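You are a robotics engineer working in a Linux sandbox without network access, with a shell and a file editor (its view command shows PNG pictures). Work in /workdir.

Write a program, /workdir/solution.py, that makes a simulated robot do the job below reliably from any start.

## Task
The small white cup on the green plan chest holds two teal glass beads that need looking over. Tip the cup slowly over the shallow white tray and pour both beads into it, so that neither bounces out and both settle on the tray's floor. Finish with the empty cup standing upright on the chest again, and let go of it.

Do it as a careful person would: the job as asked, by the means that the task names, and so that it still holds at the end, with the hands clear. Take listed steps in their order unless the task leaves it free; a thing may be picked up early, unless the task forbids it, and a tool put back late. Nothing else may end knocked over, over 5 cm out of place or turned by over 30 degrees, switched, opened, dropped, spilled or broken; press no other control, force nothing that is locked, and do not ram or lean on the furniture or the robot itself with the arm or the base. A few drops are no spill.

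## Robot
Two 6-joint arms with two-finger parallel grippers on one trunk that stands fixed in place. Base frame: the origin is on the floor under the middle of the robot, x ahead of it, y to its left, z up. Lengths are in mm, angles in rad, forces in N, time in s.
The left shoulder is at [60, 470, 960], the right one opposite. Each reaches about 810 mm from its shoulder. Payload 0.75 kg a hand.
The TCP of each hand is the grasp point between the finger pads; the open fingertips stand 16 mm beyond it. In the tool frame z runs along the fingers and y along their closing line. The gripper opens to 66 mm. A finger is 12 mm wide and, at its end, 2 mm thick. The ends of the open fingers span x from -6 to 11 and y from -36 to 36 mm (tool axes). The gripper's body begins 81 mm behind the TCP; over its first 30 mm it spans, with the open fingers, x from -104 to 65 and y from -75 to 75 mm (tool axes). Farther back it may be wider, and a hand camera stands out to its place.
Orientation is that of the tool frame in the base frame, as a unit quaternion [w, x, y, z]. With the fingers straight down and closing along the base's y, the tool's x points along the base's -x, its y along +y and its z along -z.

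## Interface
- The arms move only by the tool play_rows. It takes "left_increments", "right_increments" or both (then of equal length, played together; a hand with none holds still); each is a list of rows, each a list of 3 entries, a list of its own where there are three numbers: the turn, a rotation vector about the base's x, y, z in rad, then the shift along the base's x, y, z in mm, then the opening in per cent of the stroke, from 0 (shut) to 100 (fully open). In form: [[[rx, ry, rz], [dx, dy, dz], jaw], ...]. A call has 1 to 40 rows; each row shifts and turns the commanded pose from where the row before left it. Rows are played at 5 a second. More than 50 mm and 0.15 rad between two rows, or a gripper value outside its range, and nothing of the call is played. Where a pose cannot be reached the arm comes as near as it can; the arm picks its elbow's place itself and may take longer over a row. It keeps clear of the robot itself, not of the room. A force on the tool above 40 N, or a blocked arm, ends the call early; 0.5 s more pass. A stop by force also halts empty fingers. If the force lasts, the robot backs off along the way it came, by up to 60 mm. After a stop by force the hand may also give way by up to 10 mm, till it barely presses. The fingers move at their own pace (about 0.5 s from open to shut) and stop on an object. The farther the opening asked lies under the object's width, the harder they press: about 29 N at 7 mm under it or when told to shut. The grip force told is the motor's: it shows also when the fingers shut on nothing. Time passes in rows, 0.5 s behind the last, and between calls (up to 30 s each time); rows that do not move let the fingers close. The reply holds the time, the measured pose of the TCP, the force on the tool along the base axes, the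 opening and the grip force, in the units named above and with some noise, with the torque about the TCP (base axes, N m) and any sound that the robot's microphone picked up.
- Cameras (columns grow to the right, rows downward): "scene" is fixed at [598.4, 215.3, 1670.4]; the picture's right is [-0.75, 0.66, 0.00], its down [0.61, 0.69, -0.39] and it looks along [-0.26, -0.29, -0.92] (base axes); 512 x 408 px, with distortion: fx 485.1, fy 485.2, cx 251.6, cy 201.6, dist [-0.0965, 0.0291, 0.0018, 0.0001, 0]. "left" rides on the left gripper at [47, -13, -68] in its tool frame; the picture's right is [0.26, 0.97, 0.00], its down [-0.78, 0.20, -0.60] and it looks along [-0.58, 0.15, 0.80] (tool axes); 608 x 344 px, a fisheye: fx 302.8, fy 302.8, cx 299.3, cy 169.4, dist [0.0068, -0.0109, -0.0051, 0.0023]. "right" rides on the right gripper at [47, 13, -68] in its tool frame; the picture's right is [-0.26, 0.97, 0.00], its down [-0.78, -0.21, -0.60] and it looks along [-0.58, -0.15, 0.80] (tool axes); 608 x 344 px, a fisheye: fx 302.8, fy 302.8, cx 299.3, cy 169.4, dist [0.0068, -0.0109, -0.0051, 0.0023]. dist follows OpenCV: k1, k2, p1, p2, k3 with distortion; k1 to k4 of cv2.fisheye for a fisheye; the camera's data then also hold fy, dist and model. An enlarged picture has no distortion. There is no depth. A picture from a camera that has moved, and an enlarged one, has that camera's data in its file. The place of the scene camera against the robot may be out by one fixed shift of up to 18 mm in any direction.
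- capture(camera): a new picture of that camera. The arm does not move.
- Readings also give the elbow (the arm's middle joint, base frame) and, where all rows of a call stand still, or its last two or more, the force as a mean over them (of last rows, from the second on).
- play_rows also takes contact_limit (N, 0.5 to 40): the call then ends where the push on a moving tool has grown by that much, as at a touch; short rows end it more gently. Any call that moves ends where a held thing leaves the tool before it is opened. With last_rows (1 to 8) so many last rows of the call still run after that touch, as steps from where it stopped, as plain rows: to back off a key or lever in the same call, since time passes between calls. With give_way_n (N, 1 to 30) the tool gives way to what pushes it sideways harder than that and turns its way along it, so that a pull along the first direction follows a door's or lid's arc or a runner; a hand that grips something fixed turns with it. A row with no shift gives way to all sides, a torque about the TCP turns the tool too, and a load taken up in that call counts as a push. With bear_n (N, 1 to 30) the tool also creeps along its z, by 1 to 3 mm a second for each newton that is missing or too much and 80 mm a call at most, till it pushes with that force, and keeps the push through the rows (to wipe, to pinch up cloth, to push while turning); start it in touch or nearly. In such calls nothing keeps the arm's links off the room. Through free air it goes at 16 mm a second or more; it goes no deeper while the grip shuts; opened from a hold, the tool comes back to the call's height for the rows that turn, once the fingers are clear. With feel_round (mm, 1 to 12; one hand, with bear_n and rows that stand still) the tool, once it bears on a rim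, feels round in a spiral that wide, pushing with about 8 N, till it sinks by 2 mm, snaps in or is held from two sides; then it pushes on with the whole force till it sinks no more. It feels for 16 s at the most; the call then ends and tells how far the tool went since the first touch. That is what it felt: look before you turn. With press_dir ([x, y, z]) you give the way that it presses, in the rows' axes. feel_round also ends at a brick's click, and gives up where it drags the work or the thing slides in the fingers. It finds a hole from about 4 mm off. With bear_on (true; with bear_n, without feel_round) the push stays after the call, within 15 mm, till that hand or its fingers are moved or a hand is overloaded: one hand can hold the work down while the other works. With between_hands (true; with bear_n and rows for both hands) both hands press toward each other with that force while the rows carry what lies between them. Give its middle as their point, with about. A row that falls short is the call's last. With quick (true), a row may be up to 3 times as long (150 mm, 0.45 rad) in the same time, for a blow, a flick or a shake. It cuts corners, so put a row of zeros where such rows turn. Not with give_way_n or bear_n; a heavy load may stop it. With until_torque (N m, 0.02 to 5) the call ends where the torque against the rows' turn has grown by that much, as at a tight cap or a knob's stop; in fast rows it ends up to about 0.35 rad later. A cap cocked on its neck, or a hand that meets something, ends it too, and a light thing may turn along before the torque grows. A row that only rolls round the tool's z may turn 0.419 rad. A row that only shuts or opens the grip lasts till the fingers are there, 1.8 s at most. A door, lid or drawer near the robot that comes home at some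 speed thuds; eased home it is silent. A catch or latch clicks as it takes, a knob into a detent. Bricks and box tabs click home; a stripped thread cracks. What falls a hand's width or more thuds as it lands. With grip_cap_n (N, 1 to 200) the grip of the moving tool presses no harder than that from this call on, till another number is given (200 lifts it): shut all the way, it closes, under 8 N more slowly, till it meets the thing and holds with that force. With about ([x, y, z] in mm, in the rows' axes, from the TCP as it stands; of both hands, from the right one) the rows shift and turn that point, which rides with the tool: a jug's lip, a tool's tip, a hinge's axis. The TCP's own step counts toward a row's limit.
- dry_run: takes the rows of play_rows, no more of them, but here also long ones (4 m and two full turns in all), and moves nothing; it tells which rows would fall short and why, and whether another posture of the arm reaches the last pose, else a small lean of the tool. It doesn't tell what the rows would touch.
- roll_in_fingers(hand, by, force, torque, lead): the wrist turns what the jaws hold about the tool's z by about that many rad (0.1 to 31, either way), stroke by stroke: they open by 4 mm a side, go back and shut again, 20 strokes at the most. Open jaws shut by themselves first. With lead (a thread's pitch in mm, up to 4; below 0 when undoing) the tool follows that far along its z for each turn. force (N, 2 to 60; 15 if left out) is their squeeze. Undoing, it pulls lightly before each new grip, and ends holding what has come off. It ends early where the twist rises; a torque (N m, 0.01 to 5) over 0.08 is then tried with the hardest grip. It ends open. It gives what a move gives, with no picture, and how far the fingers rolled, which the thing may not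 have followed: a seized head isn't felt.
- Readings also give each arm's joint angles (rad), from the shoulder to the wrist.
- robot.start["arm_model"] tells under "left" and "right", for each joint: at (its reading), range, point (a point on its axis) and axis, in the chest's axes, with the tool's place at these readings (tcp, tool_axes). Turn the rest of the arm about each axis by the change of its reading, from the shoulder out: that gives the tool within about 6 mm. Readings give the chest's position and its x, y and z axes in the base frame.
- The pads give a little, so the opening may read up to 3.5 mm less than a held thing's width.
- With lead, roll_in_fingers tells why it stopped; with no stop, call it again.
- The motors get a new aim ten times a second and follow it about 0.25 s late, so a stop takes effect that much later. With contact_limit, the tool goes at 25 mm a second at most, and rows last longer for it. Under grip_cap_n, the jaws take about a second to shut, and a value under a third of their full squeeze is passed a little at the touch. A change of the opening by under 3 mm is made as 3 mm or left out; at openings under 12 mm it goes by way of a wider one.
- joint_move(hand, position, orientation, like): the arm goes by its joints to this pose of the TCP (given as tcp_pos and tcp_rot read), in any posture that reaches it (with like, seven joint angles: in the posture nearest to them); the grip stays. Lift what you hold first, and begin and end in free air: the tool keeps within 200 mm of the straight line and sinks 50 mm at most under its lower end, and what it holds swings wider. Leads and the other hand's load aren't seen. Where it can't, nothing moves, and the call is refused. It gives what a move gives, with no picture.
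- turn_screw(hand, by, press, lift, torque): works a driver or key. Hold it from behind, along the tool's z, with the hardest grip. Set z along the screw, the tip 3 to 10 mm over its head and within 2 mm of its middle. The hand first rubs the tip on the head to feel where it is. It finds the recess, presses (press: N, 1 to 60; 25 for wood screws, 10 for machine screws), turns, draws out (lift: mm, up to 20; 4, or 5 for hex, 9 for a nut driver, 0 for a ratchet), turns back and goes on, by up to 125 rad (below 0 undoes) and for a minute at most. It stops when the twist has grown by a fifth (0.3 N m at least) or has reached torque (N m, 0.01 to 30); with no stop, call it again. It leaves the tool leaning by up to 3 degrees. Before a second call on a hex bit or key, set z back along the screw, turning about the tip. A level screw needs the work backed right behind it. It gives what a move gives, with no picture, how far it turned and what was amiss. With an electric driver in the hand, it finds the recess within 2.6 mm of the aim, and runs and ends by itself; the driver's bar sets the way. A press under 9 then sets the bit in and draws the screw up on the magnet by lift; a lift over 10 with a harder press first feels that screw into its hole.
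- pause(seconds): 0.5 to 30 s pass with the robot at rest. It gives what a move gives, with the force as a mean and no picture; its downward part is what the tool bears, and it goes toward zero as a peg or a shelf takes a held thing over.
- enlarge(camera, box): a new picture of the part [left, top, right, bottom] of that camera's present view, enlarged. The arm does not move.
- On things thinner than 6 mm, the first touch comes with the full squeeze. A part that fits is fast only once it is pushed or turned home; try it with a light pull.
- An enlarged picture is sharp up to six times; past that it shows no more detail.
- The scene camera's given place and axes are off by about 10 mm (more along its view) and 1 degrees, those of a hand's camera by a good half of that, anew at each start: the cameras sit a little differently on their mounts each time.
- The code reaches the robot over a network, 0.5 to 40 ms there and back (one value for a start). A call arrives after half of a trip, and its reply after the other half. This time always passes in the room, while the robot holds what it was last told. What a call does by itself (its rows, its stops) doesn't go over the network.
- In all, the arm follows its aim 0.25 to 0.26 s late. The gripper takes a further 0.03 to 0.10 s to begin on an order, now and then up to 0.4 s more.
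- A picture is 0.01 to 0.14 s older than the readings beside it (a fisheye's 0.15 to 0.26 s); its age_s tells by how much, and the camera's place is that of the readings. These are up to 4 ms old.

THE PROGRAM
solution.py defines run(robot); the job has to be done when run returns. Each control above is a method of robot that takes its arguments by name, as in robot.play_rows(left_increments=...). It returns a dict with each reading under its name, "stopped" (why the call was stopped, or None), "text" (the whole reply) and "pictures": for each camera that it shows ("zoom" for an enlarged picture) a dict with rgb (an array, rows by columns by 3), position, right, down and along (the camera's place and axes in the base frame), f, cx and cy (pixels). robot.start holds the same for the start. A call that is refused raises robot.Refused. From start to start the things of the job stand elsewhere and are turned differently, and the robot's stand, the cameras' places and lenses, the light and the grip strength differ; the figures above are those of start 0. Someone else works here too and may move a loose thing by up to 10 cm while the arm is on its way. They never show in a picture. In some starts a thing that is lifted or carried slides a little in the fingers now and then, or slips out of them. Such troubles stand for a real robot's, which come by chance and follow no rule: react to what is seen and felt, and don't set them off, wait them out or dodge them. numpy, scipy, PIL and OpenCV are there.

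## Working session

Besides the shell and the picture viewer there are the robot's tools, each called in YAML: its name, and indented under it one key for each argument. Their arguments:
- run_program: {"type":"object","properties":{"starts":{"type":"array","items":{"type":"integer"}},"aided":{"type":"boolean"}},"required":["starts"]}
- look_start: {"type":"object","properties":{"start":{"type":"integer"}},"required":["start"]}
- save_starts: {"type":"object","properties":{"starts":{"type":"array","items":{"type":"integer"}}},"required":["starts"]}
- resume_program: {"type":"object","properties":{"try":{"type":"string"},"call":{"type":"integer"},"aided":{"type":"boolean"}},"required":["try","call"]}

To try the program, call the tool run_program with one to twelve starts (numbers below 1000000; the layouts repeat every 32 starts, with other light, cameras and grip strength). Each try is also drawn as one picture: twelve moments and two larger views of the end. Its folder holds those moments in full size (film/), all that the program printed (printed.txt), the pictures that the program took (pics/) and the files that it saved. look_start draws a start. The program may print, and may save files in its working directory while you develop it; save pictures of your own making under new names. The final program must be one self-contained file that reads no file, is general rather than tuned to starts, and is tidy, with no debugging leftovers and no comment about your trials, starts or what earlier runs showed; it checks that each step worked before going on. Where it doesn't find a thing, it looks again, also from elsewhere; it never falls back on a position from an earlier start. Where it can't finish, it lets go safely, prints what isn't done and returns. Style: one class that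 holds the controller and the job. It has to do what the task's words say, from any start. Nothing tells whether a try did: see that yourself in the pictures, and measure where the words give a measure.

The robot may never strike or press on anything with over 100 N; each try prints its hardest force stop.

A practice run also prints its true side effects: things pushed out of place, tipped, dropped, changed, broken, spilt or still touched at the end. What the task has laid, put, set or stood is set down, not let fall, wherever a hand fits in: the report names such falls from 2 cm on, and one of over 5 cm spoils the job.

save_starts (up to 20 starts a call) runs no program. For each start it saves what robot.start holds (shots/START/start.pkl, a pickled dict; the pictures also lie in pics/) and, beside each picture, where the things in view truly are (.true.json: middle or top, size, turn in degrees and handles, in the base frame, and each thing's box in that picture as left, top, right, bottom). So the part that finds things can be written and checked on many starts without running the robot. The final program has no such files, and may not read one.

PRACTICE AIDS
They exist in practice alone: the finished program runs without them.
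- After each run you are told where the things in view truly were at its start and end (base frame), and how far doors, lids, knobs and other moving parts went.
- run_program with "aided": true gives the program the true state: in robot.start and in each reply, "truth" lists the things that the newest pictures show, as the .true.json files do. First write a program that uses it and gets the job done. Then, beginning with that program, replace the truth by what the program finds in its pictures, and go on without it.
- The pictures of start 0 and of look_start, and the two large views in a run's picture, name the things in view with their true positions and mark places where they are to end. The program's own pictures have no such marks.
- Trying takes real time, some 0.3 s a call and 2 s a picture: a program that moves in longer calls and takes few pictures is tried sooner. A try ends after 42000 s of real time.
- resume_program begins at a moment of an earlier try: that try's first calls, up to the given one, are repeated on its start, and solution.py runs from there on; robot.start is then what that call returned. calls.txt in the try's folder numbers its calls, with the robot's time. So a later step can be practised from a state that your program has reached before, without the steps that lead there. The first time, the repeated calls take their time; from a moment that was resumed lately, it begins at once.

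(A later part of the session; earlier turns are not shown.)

```bash
cd /workdir && grep -h -E "CYC|STOP" runs/021_start*/out.txt | head -100; ls runs | tail -8; cat dev/cyc.py
```

```text
CYC start (38, 23)
CYC top 38 w 7.0 d 22
CYC start (48, 17)
CYC top 48 w 7.7 d 16
CYC start (38, 23)
CYC fail 38 the fingers did not get astride the wall z 837
CYC start (48, 17)
CYC fail 48 the cup has slid in the fingers z 892
CYC start (38, 23)
CYC top 38 w 7.7 d 21
CYC start (48, 17)
CYC top 48 w 8.0 d 14
CYC start (38, 23)
CYC top 38 w 6.4 d 22
CYC start (48, 17)
CYC top 48 w 7.4 d 17
CYC start (38, 23)
CYC fail 38 the fingers did not get astride the wall z 838
CYC start (48, 17)
CYC top 48 w 6.4 d 17
CYC start (38, 23)
CYC top 38 w 8.0 d 28
CYC start (48, 17)
CYC top 48 w 7.7 d 17
CYC start (38, 23)
CYC top 38 w 6.9 d 20
CYC start (48, 17)
   STOP stopped in row 6 (left hand): the held thing left the tool; the commanded pose is now the measured one [-4.7, 4.9, -1.0] [0.625, 0.829, 0.0, 0.972, -0.59, 0.62, 0.421]
CYC fail 48 stopped in row 6 (left hand): the held thing left the tool;  z 919
CYC start (38, 23)
CYC top 48 w 7.3 d 14
CYC start (48, 17)
   STOP stopped in row 7 (left hand): the held thing left the tool; the commanded pose is now the measured one [-6.0, 5.2, 0.4] [0.625, 0.923, 0.0, 0.967, -0.674, 0.545, 0.531]
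CYC fail 48 stopped in row 7 (left hand): the held thing left the tool;  z 869
CYC start (38, 23)
CYC top 48 w 6.7 d 15
CYC start (48, 17)
   STOP stopped in row 5 (left hand): the held thing left the tool; the commanded pose is now the measured one [-6.8, 6.3, -0.9] [0.632, 0.867, 0.0, 0.902, -0.579, 0.646, 0.421]
CYC fail 48 stopped in row 5 (left hand): the held thing left the tool;  z 920
CYC start (38, 23)
CYC top 48 w 6.5 d 13
CYC start (48, 17)
CYC top 48 w 4.4 d 14
CYC start (38, 23)
   STOP stopped in row 6 (left hand): the held thing left the tool; the commanded pose is now the measured one [1.8, -1.7, 2.3] [0.641, 0.883, 0.0, 0.853, -0.553, 0.663, 0.387]
CYC fail 48 stopped in row 6 (left hand): the held thing left the tool;  z 927
CYC start (48, 17)
CYC fail 48 the cup does not stand in view z 1069
CYC start (38, 23)
CYC fail 48 the cup does not stand in view z 1069
CYC start (38, 23)
CYC top 38 w 7.0 d 23
CYC start (48, 17)
CYC top 48 w 7.7 d 13
CYC start (38, 23)
CYC top 38 w 3.1 d 5
CYC start (48, 17)
CYC top 48 w 5.9 d 14
CYC start (38, 23)
CYC fail 38 the cup has slid in the fingers z 900
CYC start (48, 17)
CYC top 48 w 6.6 d 15
CYC start (38, 23)
CYC top 48 w 7.7 d 14
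CYC start (48, 17)
CYC top 48 w 6.3 d 16
CYC start (38, 23)
CYC top 48 w 4.5 d 14
CYC start (48, 17)
CYC fail 48 the arm cannot go that way z 860
CYC start (38, 23)
CYC top 48 w 7.3 d 15
   STOP stopped in row 2 (left hand): the force on the tool passed its limit at 40 N (the readings are from after the stop); the commanded pose is now the measured one [-25.0, 15.8, -0.1] [0.546, 1.131, 0.0, 0.6, -0.25, 0.611, 0.15]
CYC fail 48 stopped in row 2 (left hand): the force on the tool passed i z 850
CYC start (48, 17)
CYC top 48 w 7.3 d 14
   STOP stopped in row 4 (left hand): the force on the tool passed its limit at 40 N (the readings are from after the stop); the commanded pose is now the measured one [-23.4, 15.5, -1.2] [0.545, 1.115, 0.0, 0.581, -0.239, 0.635, 0.14]
CYC fail 48 stopped in row 4 (left hand): the force on the tool passed i z 866
CYC start (38, 23)
CYC top 38 w 7.4 d 24
CYC start (48, 17)
   STOP stopped in row 5 (left hand): the held thing left the tool; the commanded pose is now the measured one [-1.8, 1.8, 0.1] [0.599, 0.799, 0.0, 1.042, -0.609, 0.625, 0.641]
CYC fail 48 stopped in row 5 (left hand): the held thing left the tool;  z 912
CYC start (38, 23)
CYC fail 38 the fingers did not get astride the wall z 838
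CYC start (48, 17)
   STOP stopped in row 6 (left hand): the held thing left the tool; the commanded pose is now the measured one [-4.8, 3.2, 0.2] [0.602, 0.791, 0.0, 1.023, -0.599, 0.63, 0.628]
CYC fail 48 stopped in row 6 (left hand): the held thing left the tool;  z 924
CYC start (38, 23)
CYC top 48 w 7.0 d 14
CYC start (48, 17)
CYC top 48 w 3.5 d 14
CYC start (38, 23)
CYC top 38 w 5.8 d 19
CYC start (48, 17)
   STOP stopped in row 5 (left hand): the held thing left the tool; the commanded pose is now the measured one [-5.3, 4.7, -1.3] [0.552, 0.909, 0.0, 0.841, -0.365, 0.616, 0.293]
CYC fail 48 stopped in row 5 (left hand): the held thing left the tool;  z 909
CYC start (38, 23)
CYC top 48 w 6.4 d 15
CYC start (48, 17)
020_start163
020_start199
020_start200
020_start202
021_start143
021_start163
021_start200
021_start202

def grip_at(azimuth, slant, cap):
    chord, tip, slope = 36.0, 10 * np.cos(slant), np.tan(np.radians(77) - slant)
    depth = min((chord - tip) * slope, cap)
    return rim_grip(azimuth, slant, depth, (depth / slope - tip) / 2)
class Cyc(Dbg):
    kind = (48, 17)
    def choose_pinch(s):
        b = azimuth_of(s.cup[0] - SHOULDER); pts = hand_points(36); far = np.hypot(*(s.cup[0] - SHOULDER)[:2]) > 705
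        g = lambda o: grip_at(b + np.radians(o), np.radians(48 if far else s.kind[0]), s.kind[1])
        o = min(range(0, 41, 4), key=lambda o: strain(chain(s.cup, g(o))) + 2 * max(shortfall(s.tray, s.cup[0] + placed(g(o), pts), 8), 0) + .1 * abs(o - 8))
        s.used = 48 if far else s.kind[0]; print('pinch az', o, 'slant', s.used, 'overlap 0'); return g(o)
    def follow_tray(s): pass
    def cycle(s):
        if s.held is None:
            if s.lost: s.survey(); s.lost = False
            s.pick_up()
        s.check_hold(); print('CYC top', s.used, 'w', s.widths['left'], 'd %.0f' % s.grip_depth()); s.set_down()
        s.move(drawn_back(s.pose, 8, 12))
def run(robot):
    buf = io.StringIO()
    with contextlib.redirect_stdout(buf):
        try:
            j = Cyc(robot); j.lost = True; bad = 0
            for k in range(12):
                j.kind = [(38, 23), (48, 17)][k % 2]; print('CYC start', j.kind)
                try: j.cycle(); bad = 0
                except Setback as e:
                    print('CYC fail', getattr(j, 'used', 0), str(e)[:60], 'z %.0f' % j.pose[0][2]); j.attempt(j.recover); j.lost = True
                    bad += 'stand' in str(e)
                    if bad > 1: break
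        except Exception: print(traceback.format_exc())
    open('out.txt', 'w').write(buf.getvalue()); pickle.dump(LOG, open('log.pkl', 'wb'))
```

```bash
cd /workdir && wc -l dev/main.py && sed -n 1,420p dev/main.py
```

```text
911 dev/main.py
"""Pour the beads from the cup into the tray and stand the cup back on the chest.

The cup is wider than the gripper opens, so the left hand pinches its wall at the rim and pours by rolling its
wrist. The arm's readings are some way off its true pose, so every close move is measured by a camera: the left
one finds the cup against the fingers, the right one finds the held cup against the tray.

A pose is a pair of a place (mm) and a rotation. The cup's and the tray's frames lie in the middle of their rims.
"""
import cv2
import numpy as np
from scipy.spatial.transform import Rotation as Rot

X, Y, Z = np.eye(3)
LEVEL = Rot.identity()


# ---------------------------------------------------------------- poses

def unit(v):
    return v / np.maximum(np.linalg.norm(v, axis=-1, keepdims=True), 1e-9)


def heading(azimuth):
    return np.array([np.cos(azimuth), np.sin(azimuth), 0.0])


def azimuth_of(v):
    return np.arctan2(v[1], v[0])


def aim(azimuth, dip, roll=0.0):
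    """The tool pointing along an azimuth and dipping below the level; at roll 0 its camera is underneath."""
    return Rot.from_euler("ZYZ", [azimuth, np.pi / 2 + dip, roll])


def swing(a, b):
    """The shortest rotation that takes direction a to direction b."""
    return Rot.from_rotvec(unit(np.cross(a, b)) * np.arccos(np.clip(a @ b, -1, 1)))


def tilt_of(turn):
    return swing(Z, turn.apply(Z))


def placed(pose, points):
    return pose[0] + pose[1].apply(points)


def chain(a, b):
    return placed(a, b[0]), a[1] * b[1]


def inverse(pose):
    return -pose[1].inv().apply(pose[0]), pose[1].inv()


def raised(pose, height):
    return pose[0] + height * Z, pose[1]


def drawn_back(pose, over, back):
    """A pose of the tool, moved away from its camera's side and back along its fingers."""
    return placed(pose, [-over, 0, -back]), pose[1]


def between(a, b, shift, spin):
    """Poses from a (left out) to b, at most `shift` mm and `spin` rad apart."""
    turn = (b[1] * a[1].inv()).as_rotvec()
    n = int(np.ceil(max(np.linalg.norm(b[0] - a[0]) / shift, np.linalg.norm(turn) / spin, 1e-6)))
    return [(a[0] + (b[0] - a[0]) * k / n, Rot.from_rotvec(turn * k / n) * a[1]) for k in range(1, n + 1)]


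def rows_through(poses, jaw):
    return [[(b[1] * a[1].inv()).as_rotvec().tolist(), (b[0] - a[0]).tolist(), jaw] for a, b in zip(poses, poses[1:])]


# ---------------------------------------------------------------- the left arm

SHOULDER = np.array([60.0, 470.0, 960.0])
UPPER_ARM, FOREARM, HAND, KINK = np.hypot(300, 60), 300.0, 199.7, np.arctan2(60, 300)
SAG = np.array([0, -0.029, -0.008, 0, 0, 0])                  # mean lead of command over reading, rad
PLAY = np.array([0.0025, 0.022, 0.008, 0.004, 0.003, 0.003])  # further lead that friction asks for, rad


def joints_for(pose):
    """The six joint angles for a pose of the TCP; an arm that is too short points at it."""
    wrist = placed(pose, -HAND * Z) - SHOULDER
    span = min(np.linalg.norm(wrist), UPPER_ARM + FOREARM - 0.01)
    slope = np.arctan2(np.hypot(*wrist[:2]), wrist[2])
    upper = slope - np.arccos((UPPER_ARM ** 2 + span ** 2 - FOREARM ** 2) / (2 * UPPER_ARM * span)) - KINK
    fore = slope + np.arccos((FOREARM ** 2 + span ** 2 - UPPER_ARM ** 2) / (2 * FOREARM * span))
    m = (Rot.from_euler("ZY", [azimuth_of(wrist), fore]).inv() * pose[1]).as_matrix()
    return np.array([-azimuth_of(wrist), upper, fore - upper, -np.arctan2(m[1, 2], m[0, 2]),
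                     np.arccos(np.clip(m[2, 2], -1, 1)), -np.arctan2(m[2, 1], -m[2, 0])])


def pose_at(q):
    upper, fore = Rot.from_euler("ZY", [-q[0], q[1] + KINK]), Rot.from_euler("ZY", [-q[0], q[1] + q[2]])
    turn = fore * Rot.from_euler("ZYZ", [-q[3], q[4], -q[5]])
    return SHOULDER + upper.apply(UPPER_ARM * Z) + fore.apply(FOREARM * Z) + turn.apply(HAND * Z), turn


def strain(pose):
    """By how many degrees a pose is too near a straight elbow, a straight wrist or the end of the forearm's turn.

    Near a straight elbow the joints' friction alone reads as a force that stops the arm.
    """
    q = np.degrees(joints_for(pose))
    return max(55 - q[2], 0) + 2 * max(24 - q[4], 0) + 2 * max(abs(q[3] + 80) - 80, 0)


# ---------------------------------------------------------------- shapes

CUP_HEIGHT, CUP_RADIUS, CUP_MOUTH, CUP_LEAN = 64.0, 33.5, 26.1, np.radians(11)
TRAY_HALF, TRAY_HEIGHT, TRAY_CORNER, TRAY_WALL = np.array([110.0, 85.0]), 50.0, 22.0, 3.0
BEAD_RADIUS, BEADS = 8.0, 2
RUN_OUT = np.radians(122)    # the tilt by which beads leave the cup over its inward-leaning wall
FINGER_END = np.array([8.6, 0, 16])    # the corner of the shut fingers that dips deepest, in the tool frame
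ANY, DARKER_OUT, BRIGHTER_OUT = 0, -1, 1


def outline(half_x, half_y, radius, z):
    """Points round a level rectangle with round corners; a circle if all three lengths are equal."""
    angle = (np.arange(48) + 0.5) * np.pi / 24
    c, s = np.cos(angle), np.sin(angle)
    return np.column_stack([np.sign(c) * (half_x - radius) + radius * c,
                            np.sign(s) * (half_y - radius) + radius * s, np.full(48, z)])


def tray_ring(inset, z):
    return outline(*(TRAY_HALF - inset), TRAY_CORNER - inset, z)


def finger_ring(side, opening, back):
    """A finger's cross-section `back` mm behind its tip, in the tool frame."""
    low, high = -1.2 - 0.34 * back, 8.6 + 0.23 * back
    inner, outer = opening / 2 + 0.3 + 0.1 * back, opening / 2 + 1.8 + 0.41 * back
    return np.array([[x, side * y, 16 - back] for x, y in ((low, inner), (high, inner), (high, outer), (low, outer))])


# A body is convex and spanned by a stack of rings; "side" and "top" tell which way its edges' contrast goes.
# It may have a "screen": points that fill something which moves with it and can hide its edges.
CUP = dict(rings=np.array([outline(r, r, r, z) for r, z in ((22.2, -CUP_HEIGHT), (31.9, -48), (CUP_RADIUS, -16), (30.2, 0))]),
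           mouth=outline(CUP_MOUTH, CUP_MOUTH, CUP_MOUTH, 0), side=ANY, top=DARKER_OUT, spacing=3.0, size=55, pull=4)
TRAY = dict(rings=np.array([tray_ring(5, -TRAY_HEIGHT), tray_ring(0, -42), tray_ring(0, 0)]),
            mouth=tray_ring(TRAY_WALL, 0), side=ANY, top=DARKER_OUT, spacing=3.0, size=150, pull=8)


def fingertips(opening):
    return [dict(rings=np.array([finger_ring(side, opening, back) for back in (24, 0)]),
                 side=BRIGHTER_OUT, top=BRIGHTER_OUT, spacing=1.0, cut=True) for side in (-1, 1)]


def hand_points(opening):
    """Points that fill the left hand, in the tool frame."""
    carriers = 34 + opening / 2
    blocks = (((-30, 30), (-carriers, carriers), (-76, -50)), ((-20, 20), (-77, 77), (-100, -76)),
              ((30, 66), (-36, 4), (-100, -60)), ((-104, -20), (-24, 24), (-111, -85)),
              ((-110, -20), (-24, 24), (-140, -100)), ((-35, 35), (-35, 35), (-230, -100)))
    grids = [np.meshgrid(*[np.linspace(a, b, int((b - a) / 9) + 2) for a, b in block]) for block in blocks]
    rings = [finger_ring(side, opening, back) for side in (-1, 1) for back in range(0, 70, 5)]
    fingers = [np.linspace(ring[[0, 3]], ring[[1, 2]], 5) for ring in rings]
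    return np.vstack([part.reshape(-1, 3) for part in fingers + [np.stack(grid, axis=-1) for grid in grids]])


def past_wall(tray, points):
    """How far points lie outside the tray's wall, seen from above; negative inside it."""
    corner = np.abs(placed(inverse(tray), points)[..., :2]) - (TRAY_HALF - TRAY_CORNER)
    return np.linalg.norm(np.maximum(corner, 0), axis=-1) + np.minimum(corner.max(axis=-1), 0) - TRAY_CORNER + TRAY_WALL / 2


def shortfall(tray, points, margin):
    """How far points must rise to clear the tray and the chest's top by `margin`."""
    drop = np.clip(3 * (np.abs(past_wall(tray, points)) - margin), 0, TRAY_HEIGHT - TRAY_WALL)
    return (tray[0][2] - drop + margin - points[:, 2]).max()


def rim_grip(azimuth, slant, depth, ahead):
    """The tool's pose in the cup's frame, with the wall on its left between the fingertips.

    The fingers slant from the vertical; their tips end `depth` mm under the rim and `ahead` mm past the middle.
    """
    forward, left = heading(azimuth), heading(azimuth + np.pi / 2)
    normal = np.cos(CUP_LEAN) * left + np.sin(CUP_LEAN) * Z
    down = np.sin(CUP_LEAN) * left - np.cos(CUP_LEAN) * Z
    along = np.cos(slant) * down + np.sin(slant) * forward
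    turn = Rot.from_matrix(np.column_stack([np.cross(normal, along), normal, along]))
    return CUP_MOUTH * left + depth * down + ahead * forward - turn.apply(FINGER_END), turn


def deepest_grip(azimuth, slant):
    """The grip on the rim that dips as deep as the mouth has room for the inner finger."""
    chord, tip, slope = 36.0, 10 * np.cos(slant), np.tan(np.radians(77) - slant)
    depth = min((chord - tip) * slope, 17.0)
    return rim_grip(azimuth, slant, depth, (depth / slope - tip) / 2)


# ---------------------------------------------------------------- pictures

def project(cam, points):
    """Pixels of points, for the pinhole, radial and fisheye cameras."""
    rel = np.asarray(points, float) - cam["position"]
    x, y, z = rel @ cam["right"], rel @ cam["down"], rel @ cam["along"]
    if cam.get("model") == "fisheye":
        r = np.hypot(x, y) + 1e-9
        t = np.minimum(np.arctan2(r, z), 1.5)
        gain = t * np.polyval(np.r_[cam["dist"][::-1], 1], t * t) / r
        u, v = x * gain, y * gain
    else:
        u, v = x / np.maximum(z, 1e-3), y / np.maximum(z, 1e-3)
        if cam.get("model") == "radial":
            k1, k2, p1, p2, k3 = cam["dist"]
            r2 = np.minimum(u * u + v * v, 1.2)
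            gain = np.polyval([k3, k2, k1, 1], r2)
            u, v = (u * gain + 2 * p1 * u * v + p2 * (r2 + 2 * u * u),
                    v * gain + 2 * p2 * u * v + p1 * (r2 + 2 * v * v))
    return np.stack([cam["f"] * u + cam["cx"], cam.get("fy", cam["f"]) * v + cam["cy"]], axis=-1)


def pixels_per_mm(cam, point):
    return cam["f"] / np.linalg.norm(point - cam["position"])


def sample(image, uv):
    """Values of an image at pixels, nan outside it."""
    flat = np.asarray(uv, np.float32).reshape(-1, uv.shape[-2], 2)
    values = cv2.remap(image, flat, None, cv2.INTER_LINEAR, borderValue=(np.nan,) * 4)
    return values.reshape(uv.shape[:-1] + image.shape[2:])


def cover(cam, hulls):
    """The mask of a picture's pixels that lie in the convex hull of one of these sets of points."""
    mask = np.zeros(cam["rgb"].shape[:2], np.uint8)
    for points in hulls:
        cv2.fillConvexPoly(mask, cv2.convexHull(project(cam, points).clip(-9999, 9999).astype(np.int32)), 1)
    return mask


def toned(cam, hidden=None):
    """The picture with its tones (log brightness, greenness, blueness; nan where hidden) and their slopes."""
    r, g, b = np.moveaxis(np.log(cv2.GaussianBlur(cam["rgb"].astype(np.float32), (0, 0), 0.8) + 12), -1, 0)
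    tones = np.dstack([(r + g + b) / 3, 3 * (g - r), 1.5 * (b - g)])
    if hidden is not None:
        tones[hidden > 0] = np.nan
    return dict(cam, tones=tones, slopes=np.gradient(tones, axis=(1, 0)))


def edge_strength(cam, uv, normals, polarity):
    """From 0 to 1, how well the picture shows an edge across `normals` at pixels `uv`; nan where hidden."""
    gx, gy = (sample(slope, uv) for slope in cam["slopes"])
    across = gx * normals[..., :1] + gy * normals[..., 1:]
    along = gy * normals[..., :1] - gx * normals[..., 1:]
    size = np.linalg.norm(across, axis=-1)
    size = np.maximum(size - np.linalg.norm(along, axis=-1), 0) * (polarity * across[..., 0] >= -0.25 * size)
    return size / (size + 0.04)


def contour(body, eye):
    """The edges of a body as seen from `eye` in its frame, in rows of point, tangent, inner point and polarity."""
    rings = body["rings"]
    ahead = np.roll(rings, -1, axis=1)
    middle = rings.mean(axis=(0, 1))
    centres = (rings[:-1] + rings[1:] + ahead[:-1] + ahead[1:]) / 4
    normals = np.cross(ahead[1:] - rings[:-1], rings[1:] - ahead[:-1])
    normals *= np.sign(((centres - middle) * normals).sum(-1, keepdims=True))
    sides = ((eye - centres) * normals).sum(-1) > 0
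    foot = sides[0] if body.get("cut") else np.full(rings.shape[1], eye[2] < rings[0, 0, 2])
    facing = np.vstack([foot, sides, np.full(rings.shape[1], eye[2] > rings[-1, 0, 2])])
    edges = [(rings[k, i], ahead[k, i], middle, body["top" if k == len(rings) - 1 and eye[2] > 15 else "side"])
             for k, i in np.argwhere(facing[1:] != facing[:-1])]
    edges += [(rings[k, i], rings[k + 1, i], middle, body["side"])
              for k, i in np.argwhere(sides != np.roll(sides, 1, axis=1))]
    if "mouth" in body and eye[2] > 15:
        edges += [(a, b, np.zeros(3), BRIGHTER_OUT) for a, b in zip(body["mouth"], np.roll(body["mouth"], -1, axis=0))]
    a, b, inner, polarity = map(np.array, zip(*edges))
    counts = np.maximum(np.round(np.linalg.norm(b - a, axis=1) / body["spacing"]), 1).astype(int)
    i = np.repeat(np.arange(len(a)), counts)
    share = (np.arange(len(i)) - np.repeat(np.cumsum(counts) - counts, counts) + 0.5) / counts[i]
    rows = np.column_stack([a[i] + share[:, None] * (b - a)[i], unit(b - a)[i], inner[i], polarity[i]])
    if "screen" in body:
        rays, screen = rows[:, :3] - eye, body["screen"] - eye
        depth = unit(rays) @ screen.T
        hides = ((screen ** 2).sum(axis=1) - depth ** 2 < 5 ** 2) & (depth < np.linalg.norm(rays, axis=1)[:, None] + 5)
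        rows = rows[~hides.any(axis=1)]
    return rows


def drawn(cam, bodies, pose):
    """The contour of bodies in a picture: their own points, pixels, outward normals and polarities."""
    rows = np.vstack([contour(body, placed(inverse(pose), cam["position"])) for body in bodies])
    points = rows[:, :3]
    uv, further, inner = (project(cam, placed(pose, p)) for p in (points, points + 0.1 * rows[:, 3:6], rows[:, 6:9]))
    normals = unit(further - uv)[:, ::-1] * [1, -1]
    normals *= np.sign(((uv - inner) * normals).sum(-1, keepdims=True))
    return points, uv, normals, rows[:, 9]


def scan(cam, bodies, pose, reach, depth):
    """The poses within `reach` mm across the view and `depth` mm along it where the bodies' edges show best."""
    place, turn = pose
    ray = place - cam["position"]
    across = unit(np.cross(cam["down"], ray))
    basis = np.array([across, unit(np.cross(ray, across))])
    to_pixels = project(cam, place + basis) - project(cam, place)
    grid = np.arange(-reach, reach + 1e-6, max(1.5 / np.linalg.norm(to_pixels[0]), reach / 30))
    shifts = np.stack(np.meshgrid(grid, grid), axis=-1).reshape(-1, 2)
    found = []
    for farther in np.linspace(-depth, depth, 15):
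        moved = place + farther * unit(ray)
        _, uv, normals, polarity = drawn(cam, bodies, (moved, turn))
        keep = slice(None, None, max(1, len(uv) // 70))
        strength = edge_strength(cam, uv[keep] + (shifts @ to_pixels)[:, None], normals[keep], polarity[keep])
        scores = np.nan_to_num(strength, nan=0.15).mean(axis=1)
        found.append((scores.max(), moved + shifts[scores.argmax()] @ basis * (1 + farther / np.linalg.norm(ray))))
    best = []
    for _, place in sorted(found, key=lambda item: -item[0]):
        if all(np.linalg.norm(place - other) > depth / 4 for other, _ in best):
            best.append((place, turn))
    return best[:4]


def fit(cam, bodies, pose, reach, wobble):
    """Pull bodies onto the picture's edges, from up to `reach` mm and about `wobble` rad off.

    Returns the share of the visible contour that lies on edges, and the pose.
    """
    scale = pixels_per_mm(cam, pose[0])
    slack, moved = np.r_[np.full(3, 30.0), wobble * np.ones(3)], np.zeros(6)
    for span in np.geomspace(max(reach * scale, 2.5), max(0.6 * scale, 2.0), 7):
        points, uv, normals, polarity = drawn(cam, bodies, pose)
        offsets = np.linspace(-span, span, 2 * int(2 * span) + 1)
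        strength = edge_strength(cam, uv + offsets[:, None, None] * normals, normals, polarity)
        visible = ~np.isnan(strength[len(offsets) // 2])
        strength = np.nan_to_num(strength)
        peak = (strength > np.roll(strength, 1, axis=0)) & (strength >= np.roll(strength, -1, axis=0))
        peak[[0, -1]] = False
        rated = peak * strength * np.exp(-0.5 * (offsets[:, None] / span) ** 2)
        k, i = rated.argmax(axis=0), np.arange(len(uv))
        found = visible & (rated[k, i] > 0.12)
        if found.sum() < 8:
            return 0.0, pose
        before, top, after = (strength[(k + d) % len(offsets), i] for d in (-1, 0, 1))
        miss = offsets[k] + (offsets[1] - offsets[0]) * 0.5 * (after - before) / np.maximum(2 * top - before - after, 1e-6)
        arms = pose[1].apply(points)
        motions = list(np.eye(3)) + [np.cross(axis, arms) for axis in np.eye(3)]
        jacobian = 1e3 * np.column_stack([((project(cam, pose[0] + arms + 1e-3 * m) - uv) * normals).sum(-1) for m in motions])
        change = np.zeros(6)
        for _ in range(6):
            weighted = jacobian.T * found * top / ((0.3 * span) ** 2 + (miss - jacobian @ change) ** 2)
            change = np.linalg.solve(weighted @ jacobian + np.diag(slack ** -2.0), weighted @ miss - moved / slack ** 2)
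        moved += change
        pose = pose[0] + change[:3], Rot.from_rotvec(change[3:]) * pose[1]
    on_edge = found & (top > 0.2) & (np.abs(miss - jacobian @ change) < 0.5 * span)
    return on_edge.sum() / max(visible.sum(), 0.45 * len(uv)), pose


def support(cam, body, quality, pose):
    """Points of a fitted contour that lie on edges, less half of the visible ones that do not."""
    uv = drawn(cam, [body], pose)[1]
    visible = np.isfinite(sample(cam["tones"], uv)[:, 0]).sum()
    return 1.5 * quality * max(visible, 0.45 * len(uv)) - 0.5 * visible


def best_fit(cam, body, guesses, reach, wobble):
    """The quality and pose of the best fit of a body within `reach` mm of one of the guesses."""
    depth = max(reach, np.linalg.norm(guesses[0][0] - cam["position"]) / 15)
    best = fit(cam, [body], guesses[0], 3, wobble)
    for guess in guesses + [None]:
        for start in scan(cam, [body], guess or best[1], reach, depth) if best[0] < 0.9 else []:
            if best[0] < 0.9:
                found = fit(cam, [body], start, body["pull"], wobble)
                best = found if found[0] > best[0] + 0.02 else best
    return best


def sightings(cam, body, heights, count=4):
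    """The likeliest upright poses of the cup or the tray with its rim at one of these heights, best first."""
    step, oblong = 2.5, body is TRAY
    reach = int(np.linalg.norm(body["mouth"], axis=1).max() / step) + 3
    grid = np.stack(np.meshgrid(np.arange(150, 1000, step), np.arange(-600, 700, step)), axis=-1)
    rim = np.vstack([np.linspace(a, b, int(np.linalg.norm(b - a) / 2) + 1, endpoint=False)
                     for a, b in zip(body["mouth"], np.roll(body["mouth"], -1, axis=0))])
    white, found = np.nanpercentile(cam["tones"][..., 0], 95), []
    for height in heights:
        plan = sample(cam["tones"], project(cam, np.dstack([grid, np.full(grid.shape[:2], height)])))
        gy, gx = np.nan_to_num(np.gradient(plan, axis=(0, 1)))
        strength = (gx * gx + gy * gy).sum(-1) + 0.04 ** 2
        if oblong:    # edges of either contrast round a bright floor
            fields = (gx * gx - gy * gy).sum(-1) / strength, 2 * (gx * gy).sum(-1) / strength
            weight = cv2.blur(np.exp(np.nan_to_num(plan[..., 0] - white, nan=-0.7)).clip(0, 1), (50, 50))
        else:         # a dark mouth in a bright rim
            fields, weight = (gx[..., 0] / np.sqrt(strength), gy[..., 0] / np.sqrt(strength)), 1.0
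        for yaw in np.radians(np.arange(0, 180 if oblong else 1, 5)):
            turn = Rot.from_rotvec(yaw * Z)
            points = turn.apply(rim)
            way = np.gradient(points, axis=0)
            normal = np.arctan2(-way[:, 0], way[:, 1]) * (2 if oblong else 1)
            cells = tuple(np.round(points[:, 1::-1] / step).astype(int).T + reach)
            score = 0
            for field, shares in zip(fields, (np.cos(normal), np.sin(normal))):
                kernel = np.zeros((2 * reach + 1,) * 2, np.float32)
                np.add.at(kernel, cells, shares / len(points))
                score += weight * cv2.filter2D(field.astype(np.float32), -1, cv2.GaussianBlur(kernel, (3, 3), 0))
            for _ in range(count):
                row, column = np.unravel_index(score.argmax(), score.shape)
                found.append((score[row, column], np.r_[grid[row, column], height], turn))
                score[max(row - 12, 0):row + 13, max(column - 12, 0):column + 13] = 0
    best = []
    for _, place, turn in sorted(found, key=lambda item: -item[0]):
        ray = unit(place - cam["position"])
        if len(best) < count and all(np.linalg.norm(np.cross(ray, other - place)) > 30 for other, _ in best):
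            best.append((place, turn))
    return best


def tinted_share(cam, region):
    """How much of the hull of the points `region` differs in hue from the rest; what is nearly black is left out."""
    tones = cam["tones"][(cover(cam, [region]) > 0) & ~np.isnan(cam["tones"][..., 0])]
    if len(tones) == 0:
        return 1.0
```

```bash
cd /workdir && sed -n 420,911p dev/main.py
```

```text
        return 1.0
    greenness = tones[tones[:, 0] > np.median(tones[:, 0]) - 1.1, 1]
    return (np.abs(greenness - np.median(greenness)) > 0.25).mean()


def teal_spots(cam, region, point):
    """How many bead-sized teal spots lie in the hull of the points `region`, at about the distance of `point`."""
    inside = (cover(cam, [region]) > 0) & ~np.isnan(cam["tones"][..., 1])
    if not inside.any():
        return 0
    greenness = np.nan_to_num(cam["tones"][..., 1])
    teal = (inside & (greenness > np.median(greenness[inside]) + 0.6)).astype(np.float32)
    radius = BEAD_RADIUS * pixels_per_mm(cam, point)
    count = 0
    while True:
        _, share, _, spot = cv2.minMaxLoc(cv2.GaussianBlur(teal, (0, 0), radius / 2))
        if share < 0.25:
            return count
        cv2.circle(teal, spot, int(1.3 * radius), 0, -1)
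        count += 1


# ---------------------------------------------------------------- the job

class Setback(Exception):
    """A step did not work out; the job goes back to a safe state and tries again."""


class PourJob:
    OPEN, ASTRIDE, SHUT = 100.0, 52.0, 0.0

    def __init__(self, robot):
        self.robot = robot
        self.jaw = self.OPEN
        self.eye_error, self.eye_quality = np.zeros(3), 0.0   # the left camera's offset on its mount
        self.cup = self.tray = None                           # poses in terms of the left arm's readings
        self.tray_in = {}                                     # the tray's pose as each camera saw it last
        self.home = None                                      # where the cup stood when first taken
        self.grasp = self.held = None                         # the tool's pose then; the cup's pose in the tool
        self.way_back = []                                    # safe poses from over the cup to over the tray
        self.watched = None                                   # the point that the right camera is aimed at
        self.tilts = list(np.radians([134, 148]))             # how far each pour that is left tips the cup
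        self.poured = self.standing = False                   # no more tipping is needed; the cup is back
        self.beads = 0                                        # beads seen in the tray
        self.read(robot.start)
        self.resync()

    # ---- moving

    def read(self, reply):
        self.poses, self.widths = {}, {}
        for hand in ("left", "right"):
            self.poses[hand] = (np.array(reply[f"{hand}_tcp_pos"], float), Rot.from_quat(np.roll(reply[f"{hand}_tcp_rot"], -1)))
            self.widths[hand] = reply[f"{hand}_gripper_width"]
        self.pose = self.poses["left"]

    def resync(self):
        """Take the command to be the measured pose, as it is at the start and after a stop."""
        self.sag = SAG.copy()
        self.command = pose_at(joints_for(self.pose) + np.clip(0, SAG - PLAY, SAG + PLAY))

    def play(self, rows, hand="left"):
        for first in range(0, len(rows), 40):
            reply = self.robot.play_rows(**{f"{hand}_increments": rows[first:first + 40]})
            self.read(reply)
            if reply["stopped"]:
                if hand == "left":
                    self.resync()
                raise Setback(reply["stopped"])

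    def wait(self, rows, jaw=None):
        self.jaw = self.jaw if jaw is None else jaw
        self.play(rows_through([self.command] * (rows + 1), self.jaw))

    def move(self, *goals, shift=25.0, spin=0.1):
        """Take the left tool through poses, each joint's command leading it by its sag and play."""
        q = joints_for(self.pose)
        lead, commands = joints_for(self.command) - q, [self.command]
        for a, b in zip((self.pose,) + goals, goals):
            for pose in between(a, b, shift, spin):
                step = joints_for(pose) - q
                q = q + step
                if q[2] < 0.45 or np.abs(step).max() > 1.0:
                    raise Setback("the arm cannot go that way")
                lead = np.clip(lead + 8 * step, self.sag - PLAY, self.sag + PLAY)
                commands += between(commands[-1], pose_at(q + lead), 48, 0.14)
        self.play(rows_through(commands + commands[-1:], self.jaw))
        self.command = commands[-1]
        seen = joints_for(self.command) - joints_for(self.pose)
        driven = np.abs(lead - self.sag) > 0.99 * PLAY
        self.sag += 0.7 * (seen - np.where(driven, lead, np.clip(seen, self.sag - PLAY, self.sag + PLAY)))

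    def look_from(self, point):
        """Hold the left camera over a point and a little short of it."""
        self.jaw, bearing = self.OPEN, azimuth_of(point - SHOULDER)
        short = max(170, np.hypot(*(point - SHOULDER)[:2]) - 535)
        self.move((point - short * heading(bearing - 0.05) + 150 * Z, aim(bearing - 0.15, np.radians(80))), shift=35)

    def watch(self, point):
        """Aim the right camera at a point, between its own fingers and well clear of the left hand."""
        if self.watched is not None and np.linalg.norm(point - self.watched) < 55:
            return
        bearing, elevation = azimuth_of(point - SHOULDER * [1, -1, 1]) - 0.2, np.radians(48)
        ray = np.cos(elevation) * heading(bearing) - np.sin(elevation) * Z
        goal = point + 30 * Z - 310 * ray, aim(bearing + 0.15, elevation + np.radians(27))
        start = self.poses["right"]
        self.play(rows_through([start] + between(start, goal, 30, 0.1) + [goal], self.OPEN), "right")
        self.watched, self.tray_in["right"] = point, None

    # ---- seeing

    def prepare(self, camera, cam):
        """Tone a picture; in a hand's picture also hide the fingers, and correct the left camera's place."""
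        if camera == "scene":
            return toned(cam)
        pose, sure = self.poses[camera], camera == "left" and self.eye_quality > 0
        if sure:
            cam = dict(cam, position=cam["position"] - pose[1].apply(self.eye_error))
        rings = [[placed(pose, finger_ring(side, self.widths[camera], back)) for back in range(0, 72, 6)] for side in (-1, 1)]
        hidden = cover(cam, [np.vstack(pair) for finger in rings for pair in zip(finger, finger[1:])])
        size = 2 * int(cam["f"] / (80 if sure else 25)) + 1
        return toned(cam, cv2.dilate(hidden, np.ones((size, size), np.uint8)))

    def picture(self, camera):
        return self.robot.capture(camera=camera)["pictures"][camera]

    def close_up(self, camera, cam, point, radius):
        """A new picture of what lies within `radius` mm of a point, no finer than edges are sharp."""
        height, width = cam["rgb"].shape[:2]
        half = np.clip(radius * pixels_per_mm(cam, point), 20, height / 2 - 1)
        centre = np.clip(project(cam, point), half, [width - half, height - half])
        box = np.r_[centre - half, centre + half].astype(int).tolist()
        zoom = self.robot.enlarge(camera=camera, box=box)["pictures"]["zoom"]
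        k = min(2.2 / pixels_per_mm(zoom, point), 1.0)
        zoom = dict(zoom, rgb=cv2.resize(zoom["rgb"], None, fx=k, fy=k, interpolation=cv2.INTER_AREA),
                    cx=(zoom["cx"] + 0.5) * k - 0.5, cy=(zoom["cy"] + 0.5) * k - 0.5, f=zoom["f"] * k, fy=zoom["f"] * k)
        return self.prepare(camera, zoom)

    def track(self, camera, cam, body, guesses, reach, wobble):
        """The quality and pose of the best fit of the cup or the tray near one of the guesses."""
        middle = placed(guesses[0], -25 * Z)
        zoom = self.close_up(camera, cam, middle, body["size"] + reach)
        quality, pose = best_fit(zoom, body, guesses, reach, wobble)
        if body is TRAY:    # other oblong things are not white all over
            quality -= 2 * tinted_share(zoom, placed(pose, body["rings"].reshape(-1, 3)))
        return quality, pose

    def find(self, camera, body, heights, guess=None, reach=15, enough=0.63):
        """The pose of the standing cup or the tray in a camera's terms: near a guess, else anywhere; or None.

        A fit that lands right on the guess needs less quality than one in a new place.
        """
        cam, wobble = self.picture(camera), [0.02, 0.02, 0.1] if camera == "scene" else 0.08

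        def stands(pose):
            return tilt_of(pose[1]).magnitude() < 0.25 and min(heights) - 25 < pose[0][2] < max(heights) + 25

        if guess is not None:
            quality, pose = self.track(camera, cam, body, [guess], reach, wobble)
            if stands(pose) and quality >= enough - 0.15 * (np.linalg.norm(pose[0] - guess[0]) < 5):
                return pose
        best = enough, None
        for place in sightings(self.prepare(camera, cam), body, heights):
            quality, pose = self.track(camera, cam, body, [place], 30, wobble)
            if stands(pose) and quality >= best[0]:
                best = quality, pose
                if quality > 0.8:
                    break
        return best[1]

    def find_tray(self, camera):
        known = self.tray_in.get(camera)
        tray = self.find(camera, TRAY, self.tray[0][2] + np.arange(-45, 46, 18), known or self.tray, 15 if known else 50)
        if tray is not None:
            self.tray_in[camera] = tray
        return tray

    def follow_tray(self):
        """Move the tray's pose by as much as the right camera sees it to have moved."""
        before, now = self.tray_in.get("right"), self.find_tray("right")
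        if before is not None and now is not None:
            self.tray = self.tray[0] + now[0] - before[0], tilt_of(now[1]).inv() * now[1]

    def calibrate(self):
        """Measure how the left camera sits on its mount, from the open fingertips in its picture."""
        cam, tips = toned(self.picture("left")), fingertips(self.widths["left"])
        starts = [start for depth in (16, 20) for start in scan(cam, tips, self.pose, 20, depth)]
        quality, pose = max((fit(cam, tips, start, 2.5, 0.01) for start in starts), key=lambda found: found[0])
        if quality > self.eye_quality:
            self.eye_quality, self.eye_error = quality, placed(inverse(self.pose), pose[0])

    def look_round(self):
        """Find the cup and the tray roughly: with the scene camera, else with the hands' from several places."""
        self.cup = self.tray = None
        for view in (None, (550, 100), (450, -50), (650, 250)):
            if view is not None:
                self.look_from(np.r_[view, 920.0])
            for camera in ("scene", "left", "right"):
                if self.cup is None:
                    self.cup = self.find(camera, CUP, range(720, 940, 50), enough=0.85)
                if self.tray is None:
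                    heights = range(720, 940, 30) if self.cup is None else self.cup[0][2] + np.array([-35, -14, 7])
                    self.tray = self.tray_in[camera] = self.find(camera, TRAY, heights)
                if self.cup is not None and self.tray is not None:
                    self.tray = self.tray[0], tilt_of(self.tray[1]).inv() * self.tray[1]
                    return
        raise Setback("the cup does not stand in view" if self.cup is None else "the tray is not in view")

    def register(self, cup, body):
        """Place the tray in the left arm's terms, from a camera that shows it with the cup, whose pose is given."""
        best = 0.0, None
        for camera in ("right", "scene"):
            tray = self.find_tray(camera) if best[0] < 0.7 else None
            if tray is None:
                continue
            level, cam = tilt_of(tray[1]).inv(), self.picture(camera)
            for place in (tray[0] + level.inv().apply(cup[0] - self.tray[0]), cup[0]):
                if best[0] < 0.7:
                    quality, seen = self.track(camera, cam, body, [(place, level.inv() * cup[1])], 50, 0.08)
                    if quality > best[0]:
                        best = quality, (cup[0] + level.apply(tray[0] - seen[0]), level * tray[1])
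        if best[0] < 0.58:
            raise Setback("the cup and the tray are not to be seen together")
        self.tray = best[1]

    def see_cup(self, reach, enough=0.63):
        """Measure the standing cup with the left camera; returns how far it is from where it was taken to be."""
        cup = self.find("left", CUP, self.cup[0][2] + np.array([-20, 0, 20]), self.cup, reach, enough)
        if cup is None:
            raise Setback("the cup does not stand where it was")
        shift, self.cup = cup[0] - self.cup[0], (cup[0], tilt_of(cup[1]))
        return shift

    def pinching(self):
        """Whether the shut fingers stand apart by about the cup's wall, less what their pads give."""
        return 0.8 < self.widths["left"] < 20

    def grip_depth(self):
        return -placed(inverse(self.held), FINGER_END)[2]

    def check_hold(self):
        """Make sure that the cup is in the fingers, and measure how it has settled there."""
        if not self.pinching():
            raise Setback("the cup is not in the fingers")
        zoom = self.close_up("left", self.picture("left"), placed(chain(self.pose, self.held), -25 * Z), 70)
        grips = [rim_grip(0, np.radians(slant), depth, ahead)
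                 for slant in range(28, 57, 4) for depth in (7, 11, 15, 18) for ahead in (-2, 2, 6, 10)]
        fits = [fit(zoom, [CUP], chain(self.pose, inverse(grip)), 4, 0.08) for grip in grips]
        quality, cup = max(fits, key=lambda found: support(zoom, CUP, *found))
        if quality >= 0.6:
            self.held = chain(inverse(self.pose), cup)

    def count_beads(self, camera):
        """How many beads this camera sees on the tray's floor."""
        tray = self.find_tray(camera)
        if tray is None:
            return 0
        zoom = self.close_up(camera, self.picture(camera), placed(tray, -25 * Z), 160)
        floor = np.vstack([tray_ring(2 * TRAY_WALL, z) for z in (TRAY_WALL - TRAY_HEIGHT, 20 - TRAY_HEIGHT)])
        return teal_spots(zoom, placed(tray, floor), placed(tray, -40 * Z))

    # ---- planning

    def choose_pinch(self):
        """The pinch, in the cup's frame, that strains the arm least and keeps the hand off the tray."""
        bearing, points = azimuth_of(self.cup[0] - SHOULDER), hand_points(36)

        def pinch(option):
            return deepest_grip(bearing + np.radians(option[0]), np.radians(option[1]))

        def cost(option):
            overlap = shortfall(self.tray, self.cup[0] + placed(pinch(option), points), 8)
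            return strain(chain(self.cup, pinch(option))) + 2 * max(overlap, 0) + 0.5 * abs(option[1] - 48) + 0.1 * abs(option[0] - 8)

        return pinch(min(((offset, slant) for offset in range(0, 41, 4) for slant in range(30, 59, 2)), key=cost))

    def beside_cup(self, pinch, over, back):
        """The pinch, drawn back. The arm's true tilt, which the cup's picture shows, is allowed for."""
        place, turn = drawn_back(chain(self.cup, pinch), over, back)
        return self.pose[0] + self.cup[1].inv().apply(place - self.pose[0]), turn

    def pour_poses(self, tilt):
        """Poses that tip the cup from its side to this tilt, each as low as the hand and the cup clear the tray.

        The hand points in over the wall that faces the arm, so that its body hangs outside the tray. It rolls
        until the beads run out, which keeps the cup's lip low, and then raises its fingers for the rest.
        """
        bearing = azimuth_of(self.tray[0] - SHOULDER)
        walls = [(self.tray[1].apply(sign * axis), half) for axis, half in zip((X, Y), TRAY_HALF) for sign in (-1, 1)]
        inward, half = max(walls, key=lambda wall: wall[0] @ heading(bearing + 0.15))
        place = self.tray[0] + (55 - half) * inward - 10 * np.cross(Z, inward)
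        axis = self.held[1].apply(Z)
        dips = np.arccos(-axis[2]) + np.pi / 2 - np.linspace(RUN_OUT, tilt, 5)
        rolls = np.linspace(np.radians(80), -azimuth_of(axis) % (2 * np.pi), 16)
        azimuth = min(azimuth_of(inward) + np.radians(np.arange(0, 36, 2)),
                      key=lambda a: max(strain((place + 70 * Z, aim(a, dip))) for dip in dips))
        turns = [aim(azimuth, dips[0], roll) for roll in rolls] + [aim(azimuth, dip, rolls[-1]) for dip in dips[1:]]
        points = np.vstack([hand_points(self.widths["left"]), placed(self.held, CUP["rings"].reshape(-1, 3))])
        return [raised((place, turn), shortfall(self.tray, placed((place, turn), points), 12)) for turn in turns]

    # ---- the steps

    def survey(self):
        """Find the cup and the tray, and get both hands' cameras to look at them."""
        self.look_round()
        self.watch(self.tray[0])
        self.look_from(self.cup[0])
        if self.eye_quality < 0.95:
            self.calibrate()
        self.see_cup(50, 0.8)
        self.register(self.cup, CUP)

    def pick_up(self):
        self.jaw, self.standing = self.ASTRIDE, False
        pinch = self.choose_pinch()
        self.move(self.beside_cup(pinch, 18, 62))
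        shift = self.see_cup(30)
        if np.linalg.norm(shift) > 35:
            raise Setback("the cup has moved")
        self.tray = self.tray[0] + shift, self.tray[1]
        self.follow_tray()
        pinch = self.choose_pinch()
        self.move(self.beside_cup(pinch, 10, 50), shift=10)
        if np.linalg.norm(self.see_cup(15)) > 8:
            raise Setback("the cup has moved")
        goal = self.beside_cup(pinch, 0, 0)
        self.move(self.beside_cup(pinch, 9, 20), shift=8)
        self.move(goal, shift=5)
        if np.linalg.norm(goal[0] - self.pose[0]) > 2:
            self.move(goal, shift=5)
        if np.linalg.norm(goal[0] - self.pose[0]) > 5:
            raise Setback("the fingers did not get astride the wall")
        self.wait(6, self.SHUT)
        if not self.pinching():
            raise Setback("the fingers did not catch the wall")
        self.held = inverse(pinch)
        self.lift()

    def lift(self):
        """Take the cup off the chest, check the hold and lift it clear of the tray's rim.

        A cup that has strayed in a slip is first taken back to its place; one that has slid is gripped anew.
        """
        here, depth = placed(self.pose, self.held[0]), self.grip_depth()
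        in_tray = past_wall(self.tray, here) < 0
        strayed = self.home is not None and 20 < np.linalg.norm(here - self.home[0]) < 120 and (
            past_wall(self.tray, np.linspace(here, self.home[0], 10)).min() > CUP_RADIUS)
        if self.home is None or not (strayed or in_tray):
            self.home, self.grasp = (here, self.cup[1]), self.pose
        self.move(raised(self.pose, 28), shift=5)
        if strayed:
            self.move(raised(self.grasp, 25), shift=8, spin=0.05)
        self.check_hold()
        if self.grip_depth() < 0.55 * depth and not in_tray:
            self.set_down()
            raise Setback("the cup has slid in the fingers")
        self.move(raised(self.pose, 57), shift=12)

    def carry_to_tray(self, tilt):
        """Carry the cup upright to over the tray, and there lay it on its side, which keeps the beads in."""
        place, turn = self.pour_poses(tilt)[0]
        hover = np.r_[place[:2], self.home[0][2] + 100], turn
        options = [(hover[0] - 15 * Z, Rot.from_rotvec(angle * Z) * self.pose[1]) for angle in np.radians(np.arange(-40, 41, 4))]
        upright = min(options, key=lambda option: (option[1] * self.pose[1].inv()).magnitude() + sum(
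            strain(pose) for pose in between(self.pose, option, 50, 1) + between(option, hover, 50, 0.15)))
        for pose in (upright, hover):
            self.move(pose, shift=15, spin=0.06)
            self.way_back.append(pose)
        self.wait(2)

    def tip(self, tilt):
        self.check_hold()
        before = self.tray[0]
        hand = placed(inverse(self.held), hand_points(self.widths["left"]))
        self.register(chain(self.pose, self.held), dict(CUP, screen=hand[np.linalg.norm(hand, axis=1) < 110]))
        if np.linalg.norm(self.tray[0] - before) > 60:
            raise Setback("the tray has moved")
        poses = self.pour_poses(tilt)
        self.way_back[-1] = raised(poses[0], 25)
        self.move(self.way_back[-1], poses[0], shift=8, spin=0.05)
        self.move(*poses[1:], shift=8, spin=0.05)
        self.wait(6)
        self.move(*poses[-2::-1], shift=15, spin=0.14)

    def pour(self):
        self.watch(self.tray[0])
        self.carry_to_tray(self.tilts[0])
        self.tip(self.tilts[0])
        self.tilts.pop(0)
        self.poured = True
        self.retrace()

    def retrace(self):
        """Go back the way the hand came, to over the cup's place."""
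        while self.way_back:
            self.move(self.way_back[-1], shift=15, spin=0.07)
            self.way_back.pop()
        self.move(raised(self.grasp, 75), shift=15)

    def set_down(self):
        """Lower the cup upright until the chest stops the soft arm, let go and look that it stands."""
        self.check_hold()
        righting = swing((self.grasp[1] * self.held[1]).apply(Z), self.home[1].apply(Z)).as_rotvec()

        def standing(share):
            turn = Rot.from_rotvec(share * righting) * self.grasp[1]
            return self.home[0] - turn.apply(self.held[0]), turn

        def cost(share):    # at the end of its reach the arm leaves the last degrees to the cup's own weight
            return strain(standing(share)) + 1.2 * (1 - share) * np.degrees(np.linalg.norm(righting))

        rest = standing(min(np.linspace(0, 1, 11), key=cost))
        self.move(raised(rest, 12), shift=10)
        sag = self.sag.copy()
        for depth in (8, 16, 24):
            self.move(raised(rest, -depth), shift=2.5)
            if self.pose[0][2] > rest[0][2] - depth + 5:
                break
        self.move(raised(self.pose, 2))
        self.sag = sag
        self.cup = placed(self.pose, self.held[0]), self.home[1]
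        self.let_go()
        self.see_cup(15)

    def let_go(self):
        self.wait(4, max(self.jaw, self.ASTRIDE))
        self.held = None
        self.move(drawn_back(self.pose, 11, 18), drawn_back(self.pose, 14, 56), shift=6)

    def recover(self):
        """Get clear after a setback: with the cup to over its place, without it to where the camera sees about."""
        if self.held is None:
            self.let_go()
        else:
            self.move(raised(self.pose, 25), shift=8)
            self.retrace()
            if self.pinching():
                return
            self.held = None
        if self.cup is not None:
            self.look_from(self.cup[0])

    def inspect(self):
        """Draw the hand back and count the beads in the tray, from further sides while one is missing."""
        self.look_from(self.cup[0])
        for camera in ("right", "scene", "left"):
            if self.beads < BEADS:
                if camera == "left":
                    self.look_from(self.tray[0] + 60 * Z)
                self.beads = max(self.beads, self.count_beads(camera))

    def work(self):
        """Do what is left of the job. While a bead is missing from the tray, the cup is tipped again and further."""
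        if self.held is None:
            self.survey()
            if not self.poured or past_wall(self.tray, self.cup[0]) < 0:
                self.pick_up()
        if self.held is not None:
            if not self.poured:
                self.pour()
            self.set_down()
        self.standing = True
        self.inspect()
        self.poured = self.beads >= BEADS or not self.tilts

    def attempt(self, step):
        try:
            step()
        except (Setback, self.robot.Refused) as why:
            print("Setback:", why)
            return False
        return True

    def run(self):
        for _ in range(12):
            if not self.attempt(self.work):
                self.attempt(self.recover)
            elif self.poured:
                break
        if self.held is not None:
            self.standing = self.attempt(self.set_down)
            self.attempt(self.let_go if self.held is not None else self.inspect)
        if self.beads < BEADS:
            print(f"Not done: {self.beads} of {BEADS} beads are seen in the tray.")
        if not self.standing:
            print("Not done: the cup is not seen standing on the chest.")
        if self.standing and self.beads >= BEADS:
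            print("Done: both beads lie in the tray and the cup stands on the chest.")


def run(robot):
    PourJob(robot).run()
```

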